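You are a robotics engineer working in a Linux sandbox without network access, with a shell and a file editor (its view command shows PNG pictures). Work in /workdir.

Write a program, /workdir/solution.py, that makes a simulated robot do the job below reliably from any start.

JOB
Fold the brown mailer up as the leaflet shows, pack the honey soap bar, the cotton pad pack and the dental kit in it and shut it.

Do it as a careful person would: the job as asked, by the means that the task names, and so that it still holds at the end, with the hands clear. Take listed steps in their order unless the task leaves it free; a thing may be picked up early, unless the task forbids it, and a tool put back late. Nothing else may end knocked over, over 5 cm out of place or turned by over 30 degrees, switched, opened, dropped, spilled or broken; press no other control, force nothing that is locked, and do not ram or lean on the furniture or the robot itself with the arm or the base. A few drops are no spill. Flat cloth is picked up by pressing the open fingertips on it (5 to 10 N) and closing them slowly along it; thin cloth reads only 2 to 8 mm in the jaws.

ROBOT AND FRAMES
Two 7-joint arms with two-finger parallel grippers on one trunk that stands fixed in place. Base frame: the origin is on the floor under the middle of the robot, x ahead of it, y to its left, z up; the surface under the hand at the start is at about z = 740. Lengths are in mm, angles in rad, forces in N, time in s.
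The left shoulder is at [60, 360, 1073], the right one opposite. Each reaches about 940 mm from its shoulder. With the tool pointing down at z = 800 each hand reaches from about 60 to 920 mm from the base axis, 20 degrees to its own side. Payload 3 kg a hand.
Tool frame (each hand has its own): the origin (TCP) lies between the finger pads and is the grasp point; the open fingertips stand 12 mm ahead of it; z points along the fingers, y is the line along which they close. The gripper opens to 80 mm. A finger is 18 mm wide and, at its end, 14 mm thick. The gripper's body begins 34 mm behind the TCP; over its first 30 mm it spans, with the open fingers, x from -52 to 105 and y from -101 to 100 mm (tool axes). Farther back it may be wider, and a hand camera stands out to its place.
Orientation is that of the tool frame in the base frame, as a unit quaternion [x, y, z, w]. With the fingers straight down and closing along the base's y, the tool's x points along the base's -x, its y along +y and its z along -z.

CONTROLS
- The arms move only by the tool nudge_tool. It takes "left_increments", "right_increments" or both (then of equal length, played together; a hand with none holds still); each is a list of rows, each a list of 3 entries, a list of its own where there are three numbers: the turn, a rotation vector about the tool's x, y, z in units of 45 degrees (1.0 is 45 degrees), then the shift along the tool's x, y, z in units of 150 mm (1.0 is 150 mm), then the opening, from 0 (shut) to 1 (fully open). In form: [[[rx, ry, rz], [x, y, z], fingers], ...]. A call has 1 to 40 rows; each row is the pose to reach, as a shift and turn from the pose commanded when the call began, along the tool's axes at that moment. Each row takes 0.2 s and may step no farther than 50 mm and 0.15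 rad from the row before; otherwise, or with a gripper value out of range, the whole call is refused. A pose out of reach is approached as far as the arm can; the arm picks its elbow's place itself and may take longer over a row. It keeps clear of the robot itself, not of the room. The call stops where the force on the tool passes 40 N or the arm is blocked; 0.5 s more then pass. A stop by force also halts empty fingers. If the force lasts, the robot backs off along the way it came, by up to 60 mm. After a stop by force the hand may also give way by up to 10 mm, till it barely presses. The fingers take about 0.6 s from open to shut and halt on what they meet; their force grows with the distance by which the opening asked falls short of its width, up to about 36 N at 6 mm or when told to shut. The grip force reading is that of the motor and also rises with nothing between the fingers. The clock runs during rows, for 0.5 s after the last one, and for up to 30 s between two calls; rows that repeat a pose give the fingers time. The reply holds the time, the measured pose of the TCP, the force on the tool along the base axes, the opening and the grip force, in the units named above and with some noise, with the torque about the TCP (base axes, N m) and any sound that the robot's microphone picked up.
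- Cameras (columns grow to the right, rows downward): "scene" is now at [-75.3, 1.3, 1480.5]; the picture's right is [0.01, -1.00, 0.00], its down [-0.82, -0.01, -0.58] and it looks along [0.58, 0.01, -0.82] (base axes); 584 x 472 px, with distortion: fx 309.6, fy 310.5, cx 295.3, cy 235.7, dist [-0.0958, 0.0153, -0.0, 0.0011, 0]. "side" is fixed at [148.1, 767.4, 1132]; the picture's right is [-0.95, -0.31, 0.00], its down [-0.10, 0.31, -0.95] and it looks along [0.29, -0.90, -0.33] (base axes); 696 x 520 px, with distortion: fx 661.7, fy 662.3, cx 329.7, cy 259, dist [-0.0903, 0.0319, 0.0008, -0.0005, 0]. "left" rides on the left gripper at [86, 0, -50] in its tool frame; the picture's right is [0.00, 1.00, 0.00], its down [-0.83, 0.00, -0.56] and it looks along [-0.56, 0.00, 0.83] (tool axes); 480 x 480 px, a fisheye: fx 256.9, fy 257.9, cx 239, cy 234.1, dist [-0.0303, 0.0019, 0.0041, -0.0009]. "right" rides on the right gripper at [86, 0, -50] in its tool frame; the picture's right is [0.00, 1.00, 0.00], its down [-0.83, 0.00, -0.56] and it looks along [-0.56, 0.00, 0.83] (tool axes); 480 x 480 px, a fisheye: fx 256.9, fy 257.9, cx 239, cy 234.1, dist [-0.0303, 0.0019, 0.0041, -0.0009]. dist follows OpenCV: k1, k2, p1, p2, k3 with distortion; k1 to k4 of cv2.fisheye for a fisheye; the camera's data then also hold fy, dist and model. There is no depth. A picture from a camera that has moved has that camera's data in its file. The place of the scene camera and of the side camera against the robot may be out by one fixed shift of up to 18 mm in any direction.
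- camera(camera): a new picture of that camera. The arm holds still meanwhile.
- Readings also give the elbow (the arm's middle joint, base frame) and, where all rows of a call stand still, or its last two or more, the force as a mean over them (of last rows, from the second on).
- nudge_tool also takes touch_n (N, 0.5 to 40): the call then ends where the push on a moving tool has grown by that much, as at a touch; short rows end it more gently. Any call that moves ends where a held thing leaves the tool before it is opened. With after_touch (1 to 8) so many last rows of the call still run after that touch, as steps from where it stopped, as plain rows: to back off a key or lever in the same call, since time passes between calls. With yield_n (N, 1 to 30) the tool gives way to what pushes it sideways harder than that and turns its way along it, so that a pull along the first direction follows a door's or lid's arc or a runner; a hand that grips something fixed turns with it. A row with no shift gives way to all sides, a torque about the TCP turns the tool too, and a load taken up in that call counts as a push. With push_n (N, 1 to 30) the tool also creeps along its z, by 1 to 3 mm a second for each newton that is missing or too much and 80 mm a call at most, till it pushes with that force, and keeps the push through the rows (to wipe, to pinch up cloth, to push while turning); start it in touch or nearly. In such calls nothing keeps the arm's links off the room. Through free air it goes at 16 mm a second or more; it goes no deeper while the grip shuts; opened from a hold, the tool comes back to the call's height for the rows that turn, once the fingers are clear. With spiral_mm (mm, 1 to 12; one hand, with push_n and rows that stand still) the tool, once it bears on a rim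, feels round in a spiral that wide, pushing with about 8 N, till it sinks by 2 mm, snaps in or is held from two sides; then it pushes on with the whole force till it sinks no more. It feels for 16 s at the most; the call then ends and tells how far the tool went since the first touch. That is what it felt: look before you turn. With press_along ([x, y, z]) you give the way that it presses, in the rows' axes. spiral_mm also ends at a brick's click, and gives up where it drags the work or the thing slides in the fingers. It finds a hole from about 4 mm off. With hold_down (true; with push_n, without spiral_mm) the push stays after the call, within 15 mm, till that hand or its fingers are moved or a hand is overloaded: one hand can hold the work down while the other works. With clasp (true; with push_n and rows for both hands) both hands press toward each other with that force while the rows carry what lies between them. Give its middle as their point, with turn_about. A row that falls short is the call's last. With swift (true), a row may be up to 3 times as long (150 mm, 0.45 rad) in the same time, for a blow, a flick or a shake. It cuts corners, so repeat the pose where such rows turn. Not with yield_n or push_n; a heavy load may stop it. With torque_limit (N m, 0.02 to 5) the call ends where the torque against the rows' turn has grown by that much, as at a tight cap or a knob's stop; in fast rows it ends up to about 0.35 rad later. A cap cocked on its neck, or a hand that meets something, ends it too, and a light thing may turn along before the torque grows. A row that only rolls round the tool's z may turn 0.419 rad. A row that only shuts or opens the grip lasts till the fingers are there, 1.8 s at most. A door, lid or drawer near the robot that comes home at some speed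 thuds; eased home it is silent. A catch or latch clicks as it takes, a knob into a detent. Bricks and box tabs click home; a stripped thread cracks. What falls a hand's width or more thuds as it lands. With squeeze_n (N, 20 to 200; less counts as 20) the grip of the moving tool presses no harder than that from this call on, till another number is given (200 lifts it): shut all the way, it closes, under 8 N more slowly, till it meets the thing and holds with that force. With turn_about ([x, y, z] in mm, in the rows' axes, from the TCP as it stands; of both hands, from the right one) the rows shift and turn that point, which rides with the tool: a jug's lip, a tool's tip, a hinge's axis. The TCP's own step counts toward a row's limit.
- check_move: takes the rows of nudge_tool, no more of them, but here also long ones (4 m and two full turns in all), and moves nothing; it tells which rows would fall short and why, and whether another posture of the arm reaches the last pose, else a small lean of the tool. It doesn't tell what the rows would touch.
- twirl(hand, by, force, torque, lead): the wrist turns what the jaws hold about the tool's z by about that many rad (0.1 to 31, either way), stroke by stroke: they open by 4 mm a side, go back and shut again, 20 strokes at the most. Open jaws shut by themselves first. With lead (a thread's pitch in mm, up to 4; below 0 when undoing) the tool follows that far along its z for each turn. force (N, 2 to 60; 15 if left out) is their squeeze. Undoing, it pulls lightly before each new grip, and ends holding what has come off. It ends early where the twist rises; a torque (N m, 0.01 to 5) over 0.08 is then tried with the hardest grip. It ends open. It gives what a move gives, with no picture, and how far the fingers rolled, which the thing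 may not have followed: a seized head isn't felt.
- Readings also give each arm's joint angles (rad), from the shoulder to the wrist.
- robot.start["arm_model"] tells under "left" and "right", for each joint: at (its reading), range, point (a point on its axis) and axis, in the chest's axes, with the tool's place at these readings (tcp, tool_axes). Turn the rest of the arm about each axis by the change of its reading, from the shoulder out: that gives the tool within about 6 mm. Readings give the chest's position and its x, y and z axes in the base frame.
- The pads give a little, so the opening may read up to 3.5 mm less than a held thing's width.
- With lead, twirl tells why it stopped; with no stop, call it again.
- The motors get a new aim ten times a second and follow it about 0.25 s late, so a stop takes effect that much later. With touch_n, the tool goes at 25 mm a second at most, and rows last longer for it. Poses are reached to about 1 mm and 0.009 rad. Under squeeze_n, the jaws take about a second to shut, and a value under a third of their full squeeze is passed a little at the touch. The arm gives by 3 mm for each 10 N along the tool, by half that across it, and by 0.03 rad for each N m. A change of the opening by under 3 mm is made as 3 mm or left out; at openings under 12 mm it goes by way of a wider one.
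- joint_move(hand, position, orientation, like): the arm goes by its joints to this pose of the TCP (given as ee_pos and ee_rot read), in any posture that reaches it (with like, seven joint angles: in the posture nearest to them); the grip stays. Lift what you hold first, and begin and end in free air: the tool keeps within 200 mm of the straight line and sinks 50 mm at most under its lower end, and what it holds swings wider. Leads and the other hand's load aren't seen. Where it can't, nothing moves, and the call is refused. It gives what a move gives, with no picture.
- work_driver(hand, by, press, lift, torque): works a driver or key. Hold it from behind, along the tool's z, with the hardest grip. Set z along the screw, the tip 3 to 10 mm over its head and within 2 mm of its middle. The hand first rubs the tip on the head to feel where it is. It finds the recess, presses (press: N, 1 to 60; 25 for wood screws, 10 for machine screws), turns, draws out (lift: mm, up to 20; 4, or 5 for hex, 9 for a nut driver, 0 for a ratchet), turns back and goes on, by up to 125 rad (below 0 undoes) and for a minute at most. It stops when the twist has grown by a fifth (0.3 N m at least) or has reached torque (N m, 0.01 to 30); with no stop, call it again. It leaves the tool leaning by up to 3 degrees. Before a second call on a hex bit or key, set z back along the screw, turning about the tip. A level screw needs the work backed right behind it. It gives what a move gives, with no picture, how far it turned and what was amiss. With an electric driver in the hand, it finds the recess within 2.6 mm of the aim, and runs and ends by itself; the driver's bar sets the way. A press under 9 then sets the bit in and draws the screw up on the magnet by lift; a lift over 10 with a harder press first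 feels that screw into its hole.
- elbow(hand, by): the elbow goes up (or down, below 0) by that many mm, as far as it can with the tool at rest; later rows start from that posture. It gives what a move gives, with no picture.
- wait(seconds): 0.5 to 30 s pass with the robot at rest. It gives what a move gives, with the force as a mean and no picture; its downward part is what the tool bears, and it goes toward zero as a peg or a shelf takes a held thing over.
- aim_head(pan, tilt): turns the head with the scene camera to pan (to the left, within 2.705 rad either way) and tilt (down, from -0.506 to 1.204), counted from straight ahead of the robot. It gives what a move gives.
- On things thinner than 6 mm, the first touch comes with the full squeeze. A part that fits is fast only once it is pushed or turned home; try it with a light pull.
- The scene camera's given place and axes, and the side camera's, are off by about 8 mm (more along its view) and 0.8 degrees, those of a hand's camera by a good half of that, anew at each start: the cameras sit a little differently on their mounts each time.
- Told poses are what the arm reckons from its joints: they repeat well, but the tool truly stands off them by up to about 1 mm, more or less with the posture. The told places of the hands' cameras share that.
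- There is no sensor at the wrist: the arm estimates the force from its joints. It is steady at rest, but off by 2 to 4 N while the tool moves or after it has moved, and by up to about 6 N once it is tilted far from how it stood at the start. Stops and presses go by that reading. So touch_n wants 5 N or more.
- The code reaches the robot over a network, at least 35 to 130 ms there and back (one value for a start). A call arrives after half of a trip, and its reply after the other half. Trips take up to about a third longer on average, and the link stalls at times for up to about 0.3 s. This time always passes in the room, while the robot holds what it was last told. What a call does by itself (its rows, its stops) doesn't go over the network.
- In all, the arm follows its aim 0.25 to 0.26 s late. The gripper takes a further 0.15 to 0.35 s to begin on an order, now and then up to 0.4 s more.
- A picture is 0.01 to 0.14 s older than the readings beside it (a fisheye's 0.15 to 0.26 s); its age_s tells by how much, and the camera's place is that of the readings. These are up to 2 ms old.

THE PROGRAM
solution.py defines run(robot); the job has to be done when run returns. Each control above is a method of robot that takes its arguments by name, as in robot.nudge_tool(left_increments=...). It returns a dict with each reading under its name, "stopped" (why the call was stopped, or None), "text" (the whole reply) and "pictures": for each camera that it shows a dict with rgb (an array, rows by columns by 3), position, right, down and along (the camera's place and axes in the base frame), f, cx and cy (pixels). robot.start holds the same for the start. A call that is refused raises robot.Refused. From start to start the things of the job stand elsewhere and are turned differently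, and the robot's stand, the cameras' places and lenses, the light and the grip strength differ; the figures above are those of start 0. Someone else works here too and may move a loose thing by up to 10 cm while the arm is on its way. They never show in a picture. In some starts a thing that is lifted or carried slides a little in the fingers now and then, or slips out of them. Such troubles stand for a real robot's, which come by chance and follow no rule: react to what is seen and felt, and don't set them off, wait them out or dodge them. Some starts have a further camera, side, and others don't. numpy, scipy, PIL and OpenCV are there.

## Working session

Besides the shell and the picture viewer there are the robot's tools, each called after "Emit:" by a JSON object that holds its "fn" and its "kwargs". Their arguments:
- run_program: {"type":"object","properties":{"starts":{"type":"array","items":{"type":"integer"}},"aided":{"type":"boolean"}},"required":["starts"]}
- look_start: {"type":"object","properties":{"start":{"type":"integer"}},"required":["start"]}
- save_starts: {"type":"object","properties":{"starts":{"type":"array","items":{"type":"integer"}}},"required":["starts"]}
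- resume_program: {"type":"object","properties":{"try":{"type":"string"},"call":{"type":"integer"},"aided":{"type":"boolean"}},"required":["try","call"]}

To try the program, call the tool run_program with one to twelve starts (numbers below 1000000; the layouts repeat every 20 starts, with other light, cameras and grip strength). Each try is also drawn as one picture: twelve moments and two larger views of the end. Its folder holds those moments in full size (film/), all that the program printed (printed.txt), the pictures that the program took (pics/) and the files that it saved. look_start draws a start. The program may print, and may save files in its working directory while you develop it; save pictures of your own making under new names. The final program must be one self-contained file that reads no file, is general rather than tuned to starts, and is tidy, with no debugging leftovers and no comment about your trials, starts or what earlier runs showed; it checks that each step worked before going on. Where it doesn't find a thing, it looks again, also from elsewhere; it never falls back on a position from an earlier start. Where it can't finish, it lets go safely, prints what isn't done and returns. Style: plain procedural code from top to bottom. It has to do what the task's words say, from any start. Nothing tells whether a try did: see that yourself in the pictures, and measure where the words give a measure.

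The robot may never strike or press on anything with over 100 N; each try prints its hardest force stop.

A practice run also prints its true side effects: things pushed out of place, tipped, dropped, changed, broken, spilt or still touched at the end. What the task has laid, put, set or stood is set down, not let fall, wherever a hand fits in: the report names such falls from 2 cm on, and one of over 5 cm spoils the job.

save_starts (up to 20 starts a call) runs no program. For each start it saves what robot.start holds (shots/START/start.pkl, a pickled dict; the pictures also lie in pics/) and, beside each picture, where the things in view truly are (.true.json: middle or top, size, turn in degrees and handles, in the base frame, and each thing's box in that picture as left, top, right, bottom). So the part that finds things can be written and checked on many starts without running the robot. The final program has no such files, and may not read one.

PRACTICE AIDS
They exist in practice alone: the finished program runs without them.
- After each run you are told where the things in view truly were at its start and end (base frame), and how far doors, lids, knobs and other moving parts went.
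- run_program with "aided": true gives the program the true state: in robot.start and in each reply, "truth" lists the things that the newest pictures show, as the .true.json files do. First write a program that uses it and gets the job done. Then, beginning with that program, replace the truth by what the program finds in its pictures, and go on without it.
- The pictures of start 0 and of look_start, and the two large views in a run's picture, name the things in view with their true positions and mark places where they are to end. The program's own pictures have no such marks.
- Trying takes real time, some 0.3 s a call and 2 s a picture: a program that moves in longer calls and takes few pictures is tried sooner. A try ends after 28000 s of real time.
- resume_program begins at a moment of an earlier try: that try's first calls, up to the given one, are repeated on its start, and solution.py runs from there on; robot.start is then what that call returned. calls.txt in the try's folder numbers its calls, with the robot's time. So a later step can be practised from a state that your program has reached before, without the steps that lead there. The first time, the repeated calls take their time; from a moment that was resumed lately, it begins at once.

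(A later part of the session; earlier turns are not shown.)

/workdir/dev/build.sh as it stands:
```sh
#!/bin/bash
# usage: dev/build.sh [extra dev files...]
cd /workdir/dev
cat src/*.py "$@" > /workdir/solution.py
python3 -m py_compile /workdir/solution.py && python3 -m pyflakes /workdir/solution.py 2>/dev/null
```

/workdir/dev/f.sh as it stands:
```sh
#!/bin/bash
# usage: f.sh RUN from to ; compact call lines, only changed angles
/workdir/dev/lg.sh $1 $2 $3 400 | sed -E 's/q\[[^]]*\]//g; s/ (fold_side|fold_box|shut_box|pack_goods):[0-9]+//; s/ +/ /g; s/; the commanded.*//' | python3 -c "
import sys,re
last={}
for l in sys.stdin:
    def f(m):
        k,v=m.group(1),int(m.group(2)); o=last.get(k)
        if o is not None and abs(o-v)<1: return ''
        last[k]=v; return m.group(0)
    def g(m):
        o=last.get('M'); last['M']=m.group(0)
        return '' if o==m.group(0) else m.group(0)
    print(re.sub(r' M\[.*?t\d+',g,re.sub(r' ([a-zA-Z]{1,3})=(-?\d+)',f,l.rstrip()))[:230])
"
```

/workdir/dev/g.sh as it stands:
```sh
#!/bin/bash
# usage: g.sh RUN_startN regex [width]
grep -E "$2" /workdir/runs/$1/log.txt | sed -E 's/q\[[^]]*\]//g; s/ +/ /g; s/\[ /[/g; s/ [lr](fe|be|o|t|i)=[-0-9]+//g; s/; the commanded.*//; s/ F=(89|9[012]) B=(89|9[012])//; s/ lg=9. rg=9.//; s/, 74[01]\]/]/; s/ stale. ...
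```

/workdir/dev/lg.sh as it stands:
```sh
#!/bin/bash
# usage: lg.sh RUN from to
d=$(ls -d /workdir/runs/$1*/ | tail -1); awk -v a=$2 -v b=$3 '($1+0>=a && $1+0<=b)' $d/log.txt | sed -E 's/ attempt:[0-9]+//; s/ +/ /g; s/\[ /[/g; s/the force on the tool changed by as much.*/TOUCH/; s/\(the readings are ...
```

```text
truly, at the end (base frame, mm): brown mailer middle [431.0, -117.0, 741.0], turned -86.0 degrees; honey soap bar middle [462.0, -76.0, 752.0], turned -85.0 degrees; brown mailer inside top [435.0, -116.0, 743.0], turned -86.0 degrees; cotton pad pack middle [467.0, -155.0, 751.0], turned -86.0 degrees; dental kit middle [426.0, -113.0, 751.0], turned -85.0 degrees; brown mailer left wall top middle [424.0, -22.0, 807.0], turned to 82.7 degrees (shut 90.0, open 0.0); brown mailer right wall top middle [439.0, -212.0, 807.0], turned to 90.4 degrees (shut 90.0, open 0.0); brown mailer left outer wall middle [424.0, -18.0, 774.0], turned to 89.6 degrees (shut 90.0, open 0.0); brown mailer right front ear middle [407.0, -214.0, 773.0], turned to 89.5 degrees (shut 90.0, open 0.0); brown mailer left lid wing middle [426.0, -30.0, 780.0], turned to 91.2 degrees (shut 90.0, open 0.0); brown mailer right outer wall middle [439.0, -215.0, 774.0], turned to 89.6 degrees (shut 90.0, open 0.0); brown mailer left inner wall middle [424.0, -25.0, 775.0], turned to 96.6 degrees (shut 90.0, open 0.0); brown mailer right lid wing middle [439.0, -202.0, 780.0], turned to 92.8 degrees (shut 90.0, open 0.0); brown mailer left front ear middle [392.0, -24.0, 773.0], turned to 89.5 degrees (shut 90.0, open 0.0); brown mailer right inner wall middle [439.0, -208.0, 774.0], turned to 89.0 degrees (shut 90.0, open 0.0); brown mailer left back ear middle [455.0, -19.0, 772.0], turned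 to 89.5 degrees (shut 90.0, open 0.0)
truly, parts that move: brown mailer back wall turns from 90 (shut) to 0 (open) degrees: -0 at the start, -0 to 137.7 on the way, 91 at the end; brown mailer right back ear turns from 90 (shut) to 0 (open) degrees: 0 at the start, 0 to 160.9 on the way, 89.5 at the end; brown mailer right outer wall turns from 90 (shut) to 0 (open) degrees: -0 at the start, -0 to 89.7 on the way, 89.6 at the end; brown mailer right wall top turns from 90 (shut) to 0 (open) degrees: 0 at the start, 0 to 94.8 on the way, 90.4 at the end; brown mailer front wall turns from 90 (shut) to 0 (open) degrees: 0 at the start, -37 to 120.9 on the way, 89.4 at the end; brown mailer lid turns from 90 (shut) to 0 (open) degrees: -0 at the start, -73.8 to 91.3 on the way, 91.3 at the end; brown mailer right front ear turns from 90 (shut) to 0 (open) degrees: -0 at the start, -0 to 158.6 on the way, 89.5 at the end; brown mailer right lid wing turns from 90 (shut) to 0 (open) degrees: 0 at the start, -1 to 156.4 on the way, 92.8 at the end

start 157: the program ran to its end; ended at 981 s after 363 calls; force stops 0; side effects: none; picture: runs/084_start157/film.png
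truly, at the start (base frame, mm): brown mailer middle [493.0, -246.0, 741.0], turned -80.0 degrees; honey soap bar middle [609.0, 173.0, 753.0], turned 116.0 degrees; brown mailer inside top [497.0, -245.0, 743.0], turned -80.0 degrees; cotton pad pack middle [529.0, 151.0, 752.0], turned 109.0 degrees; dental kit middle [457.0, 131.0, 752.0], turned 103.0 degrees; welcome goods tray middle [537.0, 153.0, 744.0], turned 106.0 degrees; brown mailer back wall middle [582.0, -231.0, 741.0], turned to -0.0 degrees (shut 90.0, open 0.0); brown mailer lid middle [669.0, -216.0, 741.0], turned to -0.0 degrees (shut 90.0, open 0.0); brown mailer right back ear middle [600.0, -350.0, 741.0], turned to 0.0 degrees (shut 90.0, open 0.0); brown mailer right lid wing middle [687.0, -326.0, 741.0], turned to 0.0 degrees (shut 90.0, open 0.0); brown mailer right outer wall middle [514.0, -375.0, 741.0], turned to -0.0 degrees (shut 90.0, open 0.0); brown mailer left inner wall middle [459.0, -46.0, 741.0], turned to 0.0 degrees (shut 90.0, open 0.0); brown mailer left back ear middle [560.0, -112.0, 741.0], turned to 0.0 degrees (shut 90.0, open 0.0); brown mailer left lid wing middle [651.0, -107.0, 741.0], turned to 0.0 degrees (shut 90.0, open 0.0); brown mailer right wall top middle [520.0, -410.0, 741.0], turned to 0.0 degrees (shut 90.0, open 0.0); brown mailer tuck flap middle [752.0, -202.0, 741.0], turned to -0.0 degrees (shut 90.0, open 0.0)
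truly, at the end (base frame, mm): brown mailer middle [431.0, -118.0, 741.0], turned -87.0 degrees; honey soap bar middle [459.0, -84.0, 752.0], turned 94.0 degrees; brown mailer inside top [435.0, -118.0, 743.0], turned -87.0 degrees; cotton pad pack middle [465.0, -158.0, 751.0], turned 93.0 degrees; dental kit middle [425.0, -115.0, 751.0], turned 94.0 degrees; brown mailer left wall top middle [426.0, -23.0, 807.0], turned to 88.9 degrees (shut 90.0, open 0.0); brown mailer right wall top middle [437.0, -213.0, 807.0], turned to 87.9 degrees (shut 90.0, open 0.0); brown mailer left outer wall middle [425.0, -20.0, 774.0], turned to 89.6 degrees (shut 90.0, open 0.0); brown mailer right front ear middle [405.0, -215.0, 773.0], turned to 89.5 degrees (shut 90.0, open 0.0); brown mailer right outer wall middle [437.0, -216.0, 774.0], turned to 89.6 degrees (shut 90.0, open 0.0); brown mailer left lid wing middle [427.0, -33.0, 780.0], turned to 94.3 degrees (shut 90.0, open 0.0); brown mailer left front ear middle [393.0, -25.0, 773.0], turned to 89.5 degrees (shut 90.0, open 0.0); brown mailer right lid wing middle [438.0, -204.0, 780.0], turned to 91.8 degrees (shut 90.0, open 0.0); brown mailer left inner wall middle [426.0, -27.0, 775.0], turned to 90.5 degrees (shut 90.0, open 0.0); brown mailer right inner wall middle [437.0, -209.0, 775.0], turned to 91.5 degrees (shut 90.0, open 0.0); brown mailer left back ear middle [457.0, -21.0, 772.0], turned to 89.5 degrees (shut 90.0, open 0.0)
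truly, parts that move: brown mailer back wall turns from 90 (shut) to 0 (open) degrees: -0 at the start, -0 to 138.1 on the way, 91 at the end; brown mailer lid turns from 90 (shut) to 0 (open) degrees: -0 at the start, -74.6 to 91.4 on the way, 91.4 at the end; brown mailer right back ear turns from 90 (shut) to 0 (open) degrees: 0 at the start, 0 to 159.4 on the way, 89.5 at the end; brown mailer right lid wing turns from 90 (shut) to 0 (open) degrees: 0 at the start, -1 to 154.7 on the way, 91.8 at the end; brown mailer right outer wall turns from 90 (shut) to 0 (open) degrees: -0 at the start, -0 to 90.3 on the way, 89.6 at the end; brown mailer left inner wall turns from 90 (shut) to 0 (open) degrees: 0 at the start, 0 to 103.9 on the way, 90.5 at the end; brown mailer left back ear turns from 90 (shut) to 0 (open) degrees: 0 at the start, -0.5 to 158.8 on the way, 89.5 at the end; brown mailer left lid wing turns from 90 (shut) to 0 (open) degrees: 0 at the start, -1.5 to 159.5 on the way, 94.3 at the end

start 146: the program ran to its end; ended at 1049 s after 394 calls; force stops 0; side effects: none; picture: runs/084_start146/film.png
truly, at the start (base frame, mm): brown mailer middle [553.0, -140.0, 741.0], turned -65.0 degrees; honey soap bar middle [607.0, 151.0, 753.0], turned 36.0 degrees; brown mailer inside top [556.0, -138.0, 743.0], turned -65.0 degrees; cotton pad pack middle [570.0, 225.0, 752.0], turned 29.0 degrees; dental kit middle [538.0, 292.0, 752.0], turned 24.0 degrees; brown mailer right back ear middle [684.0, -211.0, 741.0], turned to 0.0 degrees (shut 90.0, open 0.0); brown mailer right outer wall middle [608.0, -258.0, 741.0], turned to -0.0 degrees (shut 90.0, open 0.0); brown mailer back wall middle [634.0, -101.0, 741.0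], turned to -0.0 degrees (shut 90.0, open 0.0); brown mailer right wall top middle [624.0, -291.0, 741.0], turned to 0.0 degrees (shut 90.0, open 0.0); welcome goods tray middle [574.0, 218.0, 744.0], turned 26.0 degrees; brown mailer right inner wall middle [639.0, -323.0, 741.0], turned to 0.0 degrees (shut 90.0, open 0.0); brown mailer right front ear middle [524.0, -286.0, 741.0], turned to -0.0 degrees (shut 90.0, open 0.0); brown mailer right lid wing middle [762.0, -164.0, 741.0], turned to 0.0 degrees (shut 90.0, open 0.0); brown mailer front wall middle [471.0, -178.0, 741.0], turned to 0.0 degrees (shut 90.0, open 0.0); brown mailer lid middle [714.0, -64.0, 741.0], turned to -0.0 degrees (shut 90.0, open 0.0); brown mailer left back ear middle [582.0, 7.0, 741.0], turned to 0.0 degrees (shut 90.0, open 0.0)
truly, at the end (base frame, mm): brown mailer middle [424.0, -117.0, 741.0], turned -87.0 degrees; honey soap bar middle [452.0, -77.0, 752.0], turned 95.0 degrees; brown mailer inside top [428.0, -116.0, 743.0], turned -87.0 degrees; cotton pad pack middle [456.0, -153.0, 751.0], turned 91.0 degrees; dental kit middle [414.0, -112.0, 751.0], turned 94.0 degrees; brown mailer left wall top middle [419.0, -22.0, 807.0], turned to 89.2 degrees (shut 90.0, open 0.0); brown mailer right wall top middle [429.0, -212.0, 807.0], turned to 85.9 degrees (shut 90.0, open 0.0); brown mailer left outer wall middle [419.0, -18.0, 774.0], turned to 89.6 degrees (shut 90.0, open 0.0); brown mailer left lid wing middle [421.0, -31.0, 780.0], turned to 93.4 degrees (shut 90.0, open 0.0); brown mailer right front ear middle [396.0, -213.0, 773.0], turned to 89.5 degrees (shut 90.0, open 0.0); brown mailer left front ear middle [387.0, -23.0, 773.0], turned to 89.5 degrees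 (shut 90.0, open 0.0); brown mailer right outer wall middle [429.0, -215.0, 774.0], turned to 89.6 degrees (shut 90.0, open 0.0); brown mailer left inner wall middle [419.0, -25.0, 775.0], turned to 90.2 degrees (shut 90.0, open 0.0); brown mailer right lid wing middle [429.0, -203.0, 780.0], turned to 91.4 degrees (shut 90.0, open 0.0); brown mailer right inner wall middle [428.0, -208.0, 775.0], turned to 93.5 degrees (shut 90.0, open 0.0); brown mailer left back ear middle [450.0, -20.0, 772.0], turned to 89.5 degrees (shut 90.0, open 0.0)
truly, parts that move: brown mailer right back ear turns from 90 (shut) to 0 (open) degrees: 0 at the start, 0 to 158.9 on the way, 89.5 at the end; brown mailer right outer wall turns from 90 (shut) to 0 (open) degrees: -0 at the start, -0.1 to 90.2 on the way, 89.6 at the end; brown mailer back wall turns from 90 (shut) to 0 (open) degrees: -0 at the start, -0 to 137.7 on the way, 91 at the end; brown mailer right wall top turns from 90 (shut) to 0 (open) degrees: 0 at the start, 0 to 98.1 on the way, 85.9 at the end; brown mailer right inner wall turns from 90 (shut) to 0 (open) degrees: 0 at the start, 0 to 111 on the way, 93.5 at the end; brown mailer right front ear turns from 90 (shut) to 0 (open) degrees: -0 at the start, -0 to 159.3 on the way, 89.5 at the end; brown mailer right lid wing turns from 90 (shut) to 0 (open) degrees: 0 at the start, -0.8 to 154.4 on the way, 91.4 at the end; brown mailer front wall turns from 90 (shut) to 0 (open) degrees: 0 at the start, -36.8 to 118.8 on the way, 89.4 at the end

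start 148: the program ran to its end; ended at 955 s after 361 calls; force stops 0; side effects: none; picture: runs/084_start148/film.png
truly, at the start (base frame, mm): brown mailer middle [452.0, -193.0, 741.0], turned -95.0 degrees; honey soap bar middle [455.0, 148.0, 753.0], turned -77.0 degrees; brown mailer inside top [456.0, -193.0, 743.0], turned -95.0 degrees; cotton pad pack middle [538.0, 152.0, 752.0], turned -83.0 degrees; dental kit middle [612.0, 157.0, 752.0], turned -89.0 degrees; brown mailer right back ear middle [529.0, -321.0, 741.0], turned to 0.0 degrees (shut 90.0, open 0.0); brown mailer right outer wall middle [440.0, -323.0, 741.0], turned to -0.0 degrees (shut 90.0, open 0.0); brown mailer right wall top middle [437.0, -359.0, 741.0], turned to 0.0 degrees (shut 90.0, open 0.0); brown mailer back wall middle [542.0, -201.0, 741.0], turned to -0.0 degrees (shut 90.0, open 0.0); brown mailer right lid wing middle [620.0, -319.0, 741.0], turned to 0.0 degrees (shut 90.0, open 0.0); brown mailer right inner wall middle [434.0, -394.0, 741.0], turned to 0.0 degrees (shut 90.0, open 0.0); welcome goods tray middle [530.0, 152.0, 744.0], turned -87.0 degrees; brown mailer lid middle [630.0, -209.0, 741.0], turned to -0.0 degrees (shut 90.0, open 0.0); brown mailer right front ear middle [353.0, -305.0, 741.0], turned to -0.0 degrees (shut 90.0, open 0.0); brown mailer front wall middle [363.0, -185.0, 741.0], turned to 0.0 degrees (shut 90.0, open 0.0); brown mailer tuck flap middle [714.0, -216.0, 741.0], turned to -0.0 degrees (shut 90.0, open 0.0)
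truly, at the end (base frame, mm): brown mailer middle [430.0, -117.0, 741.0], turned -86.0 degrees; honey soap bar middle [461.0, -80.0, 752.0], turned -86.0 degrees; brown mailer inside top [434.0, -117.0, 743.0], turned -86.0 degrees; cotton pad pack middle [462.0, -156.0, 751.0], turned -87.0 degrees; dental kit middle [422.0, -115.0, 751.0], turned -87.0 degrees; brown mailer left wall top middle [423.0, -22.0, 807.0], turned to 88.9 degrees (shut 90.0, open 0.0); brown mailer right wall top middle [437.0, -212.0, 807.0], turned to 85.0 degrees (shut 90.0, open 0.0); brown mailer left outer wall middle [422.0, -19.0, 774.0], turned to 89.6 degrees (shut 90.0, open 0.0); brown mailer right front ear middle [405.0, -214.0, 773.0], turned to 89.5 degrees (shut 90.0, open 0.0); brown mailer left lid wing middle [424.0, -31.0, 780.0], turned to 92.6 degrees (shut 90.0, open 0.0); brown mailer right outer wall middle [437.0, -215.0, 774.0], turned to 89.6 degrees (shut 90.0, open 0.0); brown mailer left inner wall middle [423.0, -26.0, 775.0], turned to 90.4 degrees (shut 90.0, open 0.0); brown mailer left front ear middle [390.0, -25.0, 773.0], turned to 89.5 degrees (shut 90.0, open 0.0); brown mailer right lid wing middle [437.0, -202.0, 780.0], turned to 92.9 degrees (shut 90.0, open 0.0); brown mailer right inner wall middle [437.0, -208.0, 775.0], turned to 94.4 degrees (shut 90.0, open 0.0); brown mailer left back ear middle [454.0, -20.0, 772.0], turned to 89.5 degrees (shut 90.0, open 0.0)
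truly, parts that move: brown mailer right back ear turns from 90 (shut) to 0 (open) degrees: 0 at the start, 0 to 160.1 on the way, 89.5 at the end; brown mailer right outer wall turns from 90 (shut) to 0 (open) degrees: -0 at the start, -0.1 to 90.4 on the way, 89.6 at the end; brown mailer right wall top turns from 90 (shut) to 0 (open) degrees: 0 at the start, 0 to 98.4 on the way, 85 at the end; brown mailer back wall turns from 90 (shut) to 0 (open) degrees: -0 at the start, -0 to 137.6 on the way, 91.1 at the end; brown mailer right lid wing turns from 90 (shut) to 0 (open) degrees: 0 at the start, -0.8 to 156.6 on the way, 92.9 at the end; brown mailer right inner wall turns from 90 (shut) to 0 (open) degrees: 0 at the start, 0 to 110.8 on the way, 94.4 at the end; brown mailer lid turns from 90 (shut) to 0 (open) degrees: -0 at the start, -73 to 91.3 on the way, 91.3 at the end; brown mailer right front ear turns from 90 (shut) to 0 (open) degrees: -0 at the start, -0 to 160.1 on the way, 89.5 at the end

start 143: the program ran to its end; ended at 983 s after 370 calls; force stops 0; side effects: none; picture: runs/084_start143/film.png
truly, at the start (base frame, mm): brown mailer middle [557.0, -254.0, 741.0], turned -83.0 degrees; honey soap bar middle [725.0, 81.0, 753.0], turned 105.0 degrees; brown mailer inside top [561.0, -253.0, 743.0], turned -83.0 degrees; cotton pad pack middle [642.0, 73.0, 752.0], turned 99.0 degrees; dental kit middle [568.0, 66.0, 752.0], turned 93.0 degrees; brown mailer front wall middle [468.0, -265.0, 741.0], turned to 0.0 degrees (shut 90.0, open 0.0); brown mailer right outer wall middle [573.0, -384.0, 741.0], turned to -0.0 degrees (shut 90.0, open 0.0); brown mailer right front ear middle [484.0, -384.0, 741.0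], turned to -0.0 degrees (shut 90.0, open 0.0); brown mailer back wall middle [647.0, -243.0, 741.0], turned to -0.0 degrees (shut 90.0, open 0.0); brown mailer right wall top middle [577.0, -419.0, 741.0], turned to 0.0 degrees (shut 90.0, open 0.0); brown mailer right back ear middle [660.0, -363.0, 741.0], turned to 0.0 degrees (shut 90.0, open 0.0); brown mailer right inner wall middle [582.0, -454.0, 741.0], turned to 0.0 degrees (shut 90.0, open 0.0); brown mailer left outer wall middle [541.0, -124.0, 741.0], turned to -0.0 degrees (shut 90.0, open 0.0); brown mailer left front ear middle [454.0, -145.0, 741.0], turned to -0.0 degrees (shut 90.0, open 0.0); welcome goods tray middle [650.0, 74.0, 744.0], turned 95.0 degrees; brown mailer left back ear middle [630.0, -123.0, 741.0], turned to 0.0 degrees (shut 90.0, open 0.0)
truly, at the end (base frame, mm): brown mailer middle [464.0, -142.0, 741.0], turned -80.0 degrees; honey soap bar middle [486.0, -99.0, 752.0], turned 99.0 degrees; brown mailer inside top [468.0, -141.0, 743.0], turned -80.0 degrees; cotton pad pack middle [502.0, -177.0, 751.0], turned 100.0 degrees; dental kit middle [455.0, -139.0, 751.0], turned 100.0 degrees; brown mailer left wall top middle [448.0, -48.0, 807.0], turned to 88.1 degrees (shut 90.0, open 0.0); brown mailer right wall top middle [480.0, -236.0, 807.0], turned to 88.9 degrees (shut 90.0, open 0.0); brown mailer left outer wall middle [448.0, -45.0, 774.0], turned to 89.6 degrees (shut 90.0, open 0.0); brown mailer right front ear middle [449.0, -241.0, 773.0], turned to 89.5 degrees (shut 90.0, open 0.0); brown mailer left lid wing middle [451.0, -57.0, 780.0], turned to 92.6 degrees (shut 90.0, open 0.0); brown mailer left inner wall middle [449.0, -52.0, 775.0], turned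 to 91.3 degrees (shut 90.0, open 0.0); brown mailer left back ear middle [479.0, -43.0, 772.0], turned to 89.5 degrees (shut 90.0, open 0.0); brown mailer right outer wall middle [481.0, -239.0, 774.0], turned to 89.6 degrees (shut 90.0, open 0.0); brown mailer right lid wing middle [480.0, -227.0, 780.0], turned to 91.7 degrees (shut 90.0, open 0.0); brown mailer left front ear middle [417.0, -53.0, 773.0], turned to 89.5 degrees (shut 90.0, open 0.0); brown mailer right inner wall middle [480.0, -232.0, 775.0], turned to 90.5 degrees (shut 90.0, open 0.0)
truly, parts that move: brown mailer front wall turns from 90 (shut) to 0 (open) degrees: 0 at the start, -37.7 to 119.4 on the way, 89.4 at the end; brown mailer right outer wall turns from 90 (shut) to 0 (open) degrees: -0 at the start, -0 to 90.4 on the way, 89.6 at the end; brown mailer right front ear turns from 90 (shut) to 0 (open) degrees: -0 at the start, -0 to 159.2 on the way, 89.5 at the end; brown mailer back wall turns from 90 (shut) to 0 (open) degrees: -0 at the start, -0 to 137.9 on the way, 90.9 at the end; brown mailer right wall top turns from 90 (shut) to 0 (open) degrees: 0 at the start, 0 to 98.2 on the way, 88.9 at the end; brown mailer right back ear turns from 90 (shut) to 0 (open) degrees: 0 at the start, 0 to 160.7 on the way, 89.5 at the end; brown mailer right inner wall turns from 90 (shut) to 0 (open) degrees: 0 at the start, 0 to 107.3 on the way, 90.5 at the end; brown mailer left outer wall turns from 90 (shut) to 0 (open) degrees: -0 at the start, -2.6 to 90.4 on the way, 89.6 at the end

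start 151: the program ran to its end; ended at 985 s after 377 calls; force stops 0; side effects: none; picture: runs/084_start151/film.png
truly, at the start (base frame, mm): brown mailer middle [511.0, -179.0, 741.0], turned -110.0 degrees; honey soap bar middle [659.0, 153.0, 753.0], turned 97.0 degrees; brown mailer inside top [515.0, -180.0, 743.0], turned -110.0 degrees; cotton pad pack middle [576.0, 157.0, 752.0], turned 90.0 degrees; dental kit middle [502.0, 161.0, 752.0], turned 84.0 degrees; welcome goods tray middle [584.0, 157.0, 744.0], turned 87.0 degrees; brown mailer front wall middle [427.0, -148.0, 741.0], turned to 0.0 degrees (shut 90.0, open 0.0); brown mailer back wall middle [596.0, -210.0, 741.0], turned to -0.0 degrees (shut 90.0, open 0.0); brown mailer right outer wall middle [466.0, -302.0, 741.0], turned to -0.0 degrees (shut 90.0, open 0.0); brown mailer right front ear middle [386.0, -261.0, 741.0], turned to -0.0 degrees (shut 90.0, open 0.0); brown mailer right back ear middle [553.0, -323.0, 741.0], turned to 0.0 degrees (shut 90.0, open 0.0); brown mailer right wall top middle [453.0, -336.0, 741.0], turned to 0.0 degrees (shut 90.0, open 0.0); brown mailer left outer wall middle [556.0, -56.0, 741.0], turned to -0.0 degrees (shut 90.0, open 0.0); brown mailer left inner wall middle [581.0, 11.0, 741.0], turned to 0.0 degrees (shut 90.0, open 0.0); brown mailer left front ear middle [470.0, -35.0, 741.0], turned to -0.0 degrees (shut 90.0, open 0.0); brown mailer left back ear middle [636.0, -97.0, 741.0], turned to 0.0 degrees (shut 90.0, open 0.0)
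truly, at the end (base frame, mm): brown mailer middle [429.0, -117.0, 741.0], turned -86.0 degrees; honey soap bar middle [458.0, -75.0, 752.0], turned 93.0 degrees; brown mailer inside top [433.0, -117.0, 743.0], turned -86.0 degrees; cotton pad pack middle [462.0, -154.0, 751.0], turned 92.0 degrees; dental kit middle [422.0, -115.0, 751.0], turned 92.0 degrees; brown mailer left wall top middle [423.0, -22.0, 807.0], turned to 84.1 degrees (shut 90.0, open 0.0); brown mailer right wall top middle [435.0, -212.0, 807.0], turned to 85.6 degrees (shut 90.0, open 0.0); brown mailer left outer wall middle [423.0, -19.0, 774.0], turned to 89.6 degrees (shut 90.0, open 0.0); brown mailer right front ear middle [403.0, -214.0, 773.0], turned to 89.5 degrees (shut 90.0, open 0.0); brown mailer left lid wing middle [425.0, -31.0, 780.0], turned to 92.2 degrees (shut 90.0, open 0.0); brown mailer right outer wall middle [436.0, -216.0, 774.0], turned to 89.6 degrees (shut 90.0, open 0.0); brown mailer left inner wall middle [423.0, -26.0, 775.0], turned to 95.2 degrees (shut 90.0, open 0.0); brown mailer left front ear middle [391.0, -24.0, 773.0], turned to 89.5 degrees (shut 90.0, open 0.0); brown mailer right lid wing middle [436.0, -203.0, 780.0], turned to 91.5 degrees (shut 90.0, open 0.0); brown mailer right inner wall middle [435.0, -208.0, 775.0], turned to 93.7 degrees (shut 90.0, open 0.0); brown mailer left back ear middle [454.0, -20.0, 772.0], turned to 89.5 degrees (shut 90.0, open 0.0)
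truly, parts that move: brown mailer front wall turns from 90 (shut) to 0 (open) degrees: 0 at the start, -38.1 to 120.5 on the way, 89.3 at the end; brown mailer back wall turns from 90 (shut) to 0 (open) degrees: -0 at the start, -0 to 137.9 on the way, 91.1 at the end; brown mailer right outer wall turns from 90 (shut) to 0 (open) degrees: -0 at the start, -0 to 90 on the way, 89.6 at the end; brown mailer right front ear turns from 90 (shut) to 0 (open) degrees: -0 at the start, -0 to 159.6 on the way, 89.5 at the end; brown mailer right back ear turns from 90 (shut) to 0 (open) degrees: 0 at the start, 0 to 160.3 on the way, 89.5 at the end; brown mailer right wall top turns from 90 (shut) to 0 (open) degrees: 0 at the start, 0 to 97.9 on the way, 85.6 at the end; brown mailer left outer wall turns from 90 (shut) to 0 (open) degrees: -0 at the start, -2.7 to 90.2 on the way, 89.6 at the end; brown mailer left inner wall turns from 90 (shut) to 0 (open) degrees: 0 at the start, 0 to 103.7 on the way, 95.2 at the end

start 152: the program ran to its end; ended at 973 s after 366 calls; force stops 0; side effects: none; picture: runs/084_start152/film.png
truly, at the start (base frame, mm): brown mailer middle [475.0, -120.0, 741.0], turned 143.0 degrees; honey soap bar middle [503.0, 227.0, 753.0], turned 82.0 degrees; brown mailer inside top [473.0, -123.0, 743.0], turned 143.0 degrees; cotton pad pack middle [424.0, 254.0, 752.0], turned 75.0 degrees; dental kit middle [354.0, 277.0, 752.0], turned 69.0 degrees; brown mailer front wall middle [530.0, -48.0, 741.0], turned to 0.0 degrees (shut 90.0, open 0.0); brown mailer left front ear middle [625.0, -122.0, 741.0], turned to -0.0 degrees (shut 90.0, open 0.0); brown mailer left outer wall middle [580.0, -199.0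, 741.0], turned to -0.0 degrees (shut 90.0, open 0.0); brown mailer left wall top middle [608.0, -221.0, 741.0], turned to 0.0 degrees (shut 90.0, open 0.0); brown mailer back wall middle [421.0, -191.0, 741.0], turned to -0.0 degrees (shut 90.0, open 0.0); brown mailer left back ear middle [518.0, -263.0, 741.0], turned to 0.0 degrees (shut 90.0, open 0.0); brown mailer left inner wall middle [636.0, -242.0, 741.0], turned to 0.0 degrees (shut 90.0, open 0.0); welcome goods tray middle [432.0, 251.0, 744.0], turned 72.0 degrees; brown mailer right front ear middle [433.0, 24.0, 741.0], turned to -0.0 degrees (shut 90.0, open 0.0); brown mailer right outer wall middle [371.0, -40.0, 741.0], turned to -0.0 degrees (shut 90.0, open 0.0); brown mailer right back ear middle [326.0, -117.0, 741.0], turned to 0.0 degrees (shut 90.0, open 0.0)
truly, at the end (base frame, mm): brown mailer middle [430.0, -129.0, 741.0], turned -86.0 degrees; honey soap bar middle [459.0, -88.0, 752.0], turned 95.0 degrees; brown mailer inside top [434.0, -129.0, 743.0], turned -86.0 degrees; cotton pad pack middle [462.0, -166.0, 751.0], turned 93.0 degrees; dental kit middle [422.0, -126.0, 751.0], turned 93.0 degrees; brown mailer left wall top middle [424.0, -34.0, 807.0], turned to 89.0 degrees (shut 90.0, open 0.0); brown mailer right wall top middle [436.0, -224.0, 807.0], turned to 86.9 degrees (shut 90.0, open 0.0); brown mailer left outer wall middle [423.0, -31.0, 774.0], turned to 89.6 degrees (shut 90.0, open 0.0); brown mailer right front ear middle [404.0, -226.0, 773.0], turned to 89.5 degrees (shut 90.0, open 0.0); brown mailer left lid wing middle [426.0, -43.0, 780.0], turned to 92.1 degrees (shut 90.0, open 0.0); brown mailer right outer wall middle [437.0, -228.0, 774.0],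 turned to 89.6 degrees (shut 90.0, open 0.0); brown mailer right lid wing middle [437.0, -215.0, 780.0], turned to 92.5 degrees (shut 90.0, open 0.0); brown mailer left front ear middle [392.0, -37.0, 773.0], turned to 89.5 degrees (shut 90.0, open 0.0); brown mailer left inner wall middle [424.0, -38.0, 775.0], turned to 90.4 degrees (shut 90.0, open 0.0); brown mailer right inner wall middle [436.0, -221.0, 775.0], turned to 92.5 degrees (shut 90.0, open 0.0); brown mailer left back ear middle [455.0, -32.0, 772.0], turned to 89.5 degrees (shut 90.0, open 0.0)
truly, parts that move: brown mailer front wall turns from 90 (shut) to 0 (open) degrees: 0 at the start, -36.8 to 122.4 on the way, 89.4 at the end; brown mailer left front ear turns from 90 (shut) to 0 (open) degrees: -0 at the start, -0 to 158 on the way, 89.5 at the end; brown mailer left outer wall turns from 90 (shut) to 0 (open) degrees: -0 at the start, -2.4 to 90 on the way, 89.6 at the end; brown mailer left wall top turns from 90 (shut) to 0 (open) degrees: 0 at the start, 0 to 98.4 on the way, 89 at the end; brown mailer back wall turns from 90 (shut) to 0 (open) degrees: -0 at the start, -0 to 137.6 on the way, 90.9 at the end; brown mailer left back ear turns from 90 (shut) to 0 (open) degrees: 0 at the start, -0.3 to 157.8 on the way, 89.5 at the end; brown mailer left inner wall turns from 90 (shut) to 0 (open) degrees: 0 at the start, 0 to 103.8 on the way, 90.4 at the end; brown mailer right front ear turns from 90 (shut) to 0 (open) degrees: -0 at the start, -0 to 158.5 on the way, 89.5 at the end
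```

```bash
cd /workdir; for r in runs/084_start*; do echo "== $r: $(grep -E '^## (Broken|Not done|The mailer)' $r/log.txt | grep -v INJECTED | cut -c4-150 | tr '\n' '|')  looks: $(grep '^## LOOK' $r/log.txt | sed -E 's/^## LOOK[0-9]+ c[0-9]+ t[0-9]+ //; s/:.*//' | uniq -c | awk '$1>1' | tr -s ' ' | tr '\n' ';')"; done; grep -n -B1 -A3 "passed its limit" runs/084_start142/log.txt | sed -E 's/q\[[^]]*\]//g; s/ +/ /g' | cut -c1-330; dev/g.sh 084_start143 '^## LOOK' 130 | tail -12
```

```text
== runs/084_start140: Broken off (pack the cotton pad pack): the cotton pad pack is not where it was.|The mailer is folded, packed and shut.|  looks:  2 lock the right side; 2 lock the left side; 2 pack the cotton pad pack;
== runs/084_start142: Broken off (slide the mailer within reach): stopped in row 4 (right hand): the force on the tool passed its limit at 40 N (the readings are from af|Broken off (pack the honey soap bar): the honey soap bar is not where it was.|The mailer is folded, packed and shut.|  looks:  2 slide the mailer within reach; 2 lock the right side; 2 lock the left side; 2 pack the honey soap bar;
== runs/084_start143: The mailer is folded, packed and shut.|  looks:  2 lock the right side; 2 lock the left side;
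== runs/084_start146: The mailer is folded, packed and shut.|  looks:  2 lock the right side; 2 lock the left side;
== runs/084_start147: The mailer is folded, packed and shut.|  looks:  2 lock the right side; 2 lock the left side;
== runs/084_start148: The mailer is folded, packed and shut.|  looks:  2 lock the right side; 2 lock the left side;
== runs/084_start150: Broken off (pack the cotton pad pack): the cotton pad pack is not where it was.|The mailer is folded, packed and shut.|  looks:  2 lock the right side; 2 lock the left side; 2 pack the cotton pad pack;
== runs/084_start151: Broken off (pack the honey soap bar): the honey soap bar is not where it was.|The mailer is folded, packed and shut.|  looks:  2 lock the right side; 2 lock the left side; 2 pack the honey soap bar;
== runs/084_start152: The mailer is folded, packed and shut.|  looks:  2 lock the right side; 2 lock the left side;
== runs/084_start156: The mailer is folded, packed and shut.|  looks:  2 lock the left side;
== runs/084_start157: The mailer is folded, packed and shut.|  looks:  2 lock the right side; 2 lock the left side;
== runs/084_start159: Broken off (pack the honey soap bar): the honey soap bar is not where it was.|The mailer is folded, packed and shut.|  looks:  2 lock the right side; 2 lock the left side; 2 pack the honey soap bar;
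7-13 t22 touch_down:285 slide_flat:922 |r [-1 35 2] F[-1 -3 -1] w80 M[403, -296, 741] y-85 t0 !! stopped in row 15 (right hand): the force on the tool changed by as much as was asked; the commanded pose now lies on the row's line, as far along as the tool got
8:14 t23 slide_flat:923 |r [-1 41 2] F[0 0 2] w80 M[405, -296, 742] y-85 t0 !! stopped in row 4 (right hand): the force on the tool passed its limit at 40 N (the readings are from after the stop); the commanded pose is now the measured one
9:## Broken off (slide the mailer within reach): stopped in row 4 (right hand): the force on the tool passed its limit at 40 N (the readings are from after the stop); the commanded pose is now the measured one.
10-15 t25 withdraw:334 |r [-1 41 2] F[0 0 2] w80 M[405, -296, 742] y-85 t0 
11-16 t27 withdraw:334 |r [ 0 41 71] F[ 0 -1 0] w80 M[405, -296, 742] y-85 t0 
12-17 t31 withdraw:334 M[405, -296, 742] y-85 t0 
## LOOK11 c197 t556 lock the left side: F=89 B=88 M[508, -233] y-78 t0 err[0.3 0.4]y0.3 lt-33 li+36 q 0.93 
## LOOK12 c221 t614 lock the left side: M[509, -233] y-78 t0 err[1.9 0.8]y0.6 q 0.96 
## LOOK13 c238 t657 bend the lid back: L=-42 T=52 M[491, -248] y-86 t0 err[1.2 -0. ]y0.3 q 0.98 soap[-312 256 13]y11t0 pad[-310 17
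## LOOK17 c258 t698 pack the honey soap bar: L=-42 T=52 M[491, -248] y-86 t0 err[1.3 -0.2]y0.4 q 0.98 soap[-34 28 12]y1t0 pad[-310
## LOOK21 c277 t734 pack the cotton pad pack: L=-42 T=52 M[491, -248] y-86 t0 err[1.4 -0.2]y0.3 q 0.98 soap[-38 28 12]y1t0 pad[38 
## LOOK25 c296 t769 pack the dental kit: L=-42 T=52 M[491, -248] y-86 t0 err[1.3 -0.3]y0.4 q 0.99 soap[-37 28 12]y1t0 pad[38 29 11
## LOOK26 c306 t791 move the mailer: L=-42 T=52 M[480, -139] y-81 t0 err[0.7 0. ]y0.3 q 0.97 
## LOOK27 c318 t830 fold the right wing: L=-43 T=42 rg=92 M[474, -140] y-81 t0 err[0.3 0.5]y0.4 q 0.95 
## LOOK28 c330 t869 fold the left wing: L=-42 T=42 M[472, -140] y-81 t0 err[1.7 0.2]y0.5 q 0.96 
## LOOK29 c342 t915 raise the lid: L=5 T=68 M[470, -139] y-81 t0 err[1.5 -0.2]y0.5 q 0.95 soap[-37 27 12]y1t0 pad[40 30 11]y1t0 ki
## LOOK30 c362 t958 put the tuck flap in: L=85 T=94 M[464, -141] y-80 t0 err[1.6 0.7]y-0.3 lg+14 rg+34 q 0.92 soap[-38 29 12]y-1t0
## LOOK31 c370 t983 press the lid home: L=92 T=88 M[464, -142] y-80 t0 err[0.9 0.7]y-0.2 lg+10 rg+34 q 0.92 soap[-39 29 12]y-1t0 p
```

```bash
cd /workdir; dev/g.sh 084_start156 '^## (LOOK|Broken)' 170 | sed -n 5,13p; dev/g.sh 084_start156 'curl_side|roll_side' 170 | cut -c1-150; dev/f.sh 084_start142 12 34 | cut -c1-170
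```

```text
## LOOK6 c104 t310 fold in the left ears: F=68 B=68 M[501, -294] y-86 t0 err[-0.2 -1.3]y-0.3 q 0.96 
## LOOK7 c116 t341 crease the right side: F=68 B=68 M[503, -297] y-87 t0 err[-0.3 -1.1]y-0.1 q 0.96 
## Broken off (lock the right side): INJECTED stop.
## LOOK8 c140 t404 lock the right side: F=68 B=79 M[502, -321] y-87 t0 err[-1.2 -0.5]y0.4 rt-33 ri+37 q 0.93 
## LOOK9 c149 t421 move the mailer: F=68 B=72 M[501, -288] y-86 t0 err[-0.3 -1.5]y0.4 rt-39 ri+44 q 0.95 
## LOOK10 c175 t485 lock the right side: M[496, -289] y-88 t0 err[-1.3 -0.2]y0.5 q 0.93 
## LOOK11 c186 t514 crease the left side: M[497, -289] y-87 t0 err[-0.7 -0.9]y-0.1 q 0.94 
## Broken off (lock the left side): INJECTED stop.
## LOOK12 c204 t556 lock the left side: M[495, -280] y-88 t0 err[-0.2 -0.5]y0.4 lt-33 li+37 q 0.92 
126 t373 roll_side:1154 raise_side:1187 |l [-98 0 8] F[2 0 7] w3.0 |r [243 -8 45] F[1 1 0] w26 F=90 B=86 M[501, -297, 742] y-88 t0 
127 t375 roll_side:1155 raise_side:1187 |l [-99 1 8] F[-2 0 9] w3.0 |r [225 -8 85] F[2 2 0] w65 F=90 B=86 M[501, -293, 742] y-88 t0 
128 t378 roll_side:1156 raise_side:1187 |l [-99 1 8] F[-1 0 8] w3.0 |r [154 -8 96] F[2 2 0] w80 F=90 B=86 M[502, -293, 742] y-88 t0 
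129 t383 roll_side:1160 raise_side:1187 |l [-100 1 8] F[0 2 8] w3.0 |r [107 -8 17] F[0 1 3] w80 F=90 B=86 M[502, -293] y-88 t0 
159 t449 curl_side:1169 raise_side:1189 |l [-98 0 8] F[0 0 7] w3.0 |r [142 -9 57] F[1 2 2] w69 M[499, -291] y-86 t0 
160 t454 curl_side:1171 raise_side:1189 |l [-98 0 8] F[2 1 5] w3.0 |r [94 -9 27] F[-1 -2 4] w30 M[499, -291] y-86 t0 
191 t528 roll_side:1154 raise_side:1187 |l [-243 -9 40] F[0 1 0] w20 |r [55 -59 37] F[2 0 19] w2.8 M[496, -289, 742] y-87 t0 
192 t530 roll_side:1155 raise_side:1187 |l [-225 -9 84] F[-1 2 0] w65 |r [56 -59 36] F[3 -1 18] w2.8 M[496, -290, 742] y-88 t0 
193 t533 roll_side:1156 raise_side:1187 |l [-154 -8 96] F[-2 1 0] w80 |r [56 -59 36] F[2 -1 18] w2.8 M[496, -290, 742] y-88 t0 
194 t538 roll_side:1160 raise_side:1187 |l [-107 -8 17] F[1 1 3] w80 |r [56 -59 36] F[3 -1 18] w2.8 M[496, -290] y-88 t0 
209 t572 curl_side:1169 raise_side:1189 |l [-142 -8 57] F[0 1 0] w70 |r [55 -59 36] F[1 2 14] w2.8 M[495, -281, 742] y-88 t0 
210 t577 curl_side:1171 raise_side:1189 |l [-93 -8 27] F[4 1 3] w31 |r [55 -59 36] F[1 1 15] w3.0 M[495, -281] y-88 t0 
12 t18 slide_flat:921 |r [-1 35 10] F[-2 -1 -1] w80 M[403, -296, 741] y-85 t0
13 t22 touch_down:285 slide_flat:922 |r [-1 35 2] F[-1 -3 -1] w80 !! stopped in row 15 (right hand): TOUCH
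14 t23 slide_flat:923 |r [-1 41 2] F[0 0 2] w80 M[405, -296, 742] y-85 t0 !! stopped in row 4 (right hand): the force on the tool passed its limit at 40 N
15 t25 withdraw:334 |r [-1 41 2] F[0 0 2] w80
16 t27 withdraw:334 |r [0 41 71] F[0 -1 0] w80
17 t31 withdraw:334
18 t33 views_from:630 look:639
22 t39 slide_flat:921 |r [9 39 10] F[-1 -3 1] w80
23 t43 touch_down:285 slide_flat:922 |r [9 39 2] F[-1 -3 2] w80 !! stopped in row 16 (right hand): TOUCH
24 t48 slide_flat:923 |r [-26 83 2] F[0 -4 6] w80 M[426, -274, 741] y-84 t0
25 t51 slide_flat:925 |r [-27 83 60] F[-2 -2 0] w80 M[426, -274, 742] y-84 t0
26 t54 views_from:630 look:639
30 t61 feel_table:931 |l [0 -46 9] F[0 0 0] w0.0
31 t64 touch_down:285 feel_table:932 |l [0 -45 3] F[-1 1 2] w0.0 !! stopped in row 13 (left hand): TOUCH
32 t66 feel_table:934 |l [0 -45 63] F[-1 -1 -1] w0.0
33 t69 views_from:630 look:639
```

```bash
cd /workdir; dev/build.sh; awk 'length>120' solution.py; wc -l solution.py; python3 -m pyflakes solution.py; head -40 solution.py; cp solution.py dev/clean_085.py
```

```text
1574 solution.py
"""Fold the brown mailer, pack the three goods in it and shut it.

Lengths are in mm and angles in degrees. Most poses are given in the mailer's frame: the origin lies
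on the table under the middle of its floor, X points to its right, Y to the lid and Z up.
"""
from functools import partial

import cv2
import numpy as np
from scipy.spatial.transform import Rotation

X, Y, Z = np.eye(3)
HANDS = ('left', 'right')
SIDE = {'left': -1, 'right': 1}
OTHER = {'left': 'right', 'right': 'left'}
SHOULDER = {'left': np.array([60., 360.]), 'right': np.array([60., -360.])}
SHOULDER_HEIGHT = 1073.
WRIST_MIDDLE = {'left': 82., 'right': 255.}     # the camera's bearing in the middle of the wrist's range

# What is known at present: the last reading, the poses asked for, the mailer's place and folds.
S = {}


class Stopped(Exception):
    """A move ended early, or a check in the course of a step failed."""


class Unfinished(Exception):
    """A step did not succeed in the tries that it is given."""


# ---------------------------------------------------------------- geometry

HALF = 1.5                                      # half the card's thickness
WALL_Y, SIDE_X, WALL_HEIGHT = 57.5, 98.3, 65.
LID_LENGTH, TUCK_LENGTH = 111.6, 58.5
LID_HINGE = np.array([0, WALL_Y, WALL_HEIGHT + HALF])
SOAP, PADS, KIT = 'honey soap bar', 'cotton pad pack', 'dental kit'
GOODS = {SOAP: (66., 44., 18.), PADS: (58., 46., 17.), KIT: (105., 28., 17.)}
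MAP_STEP = 5.
python3.13: No module named pyflakes
```

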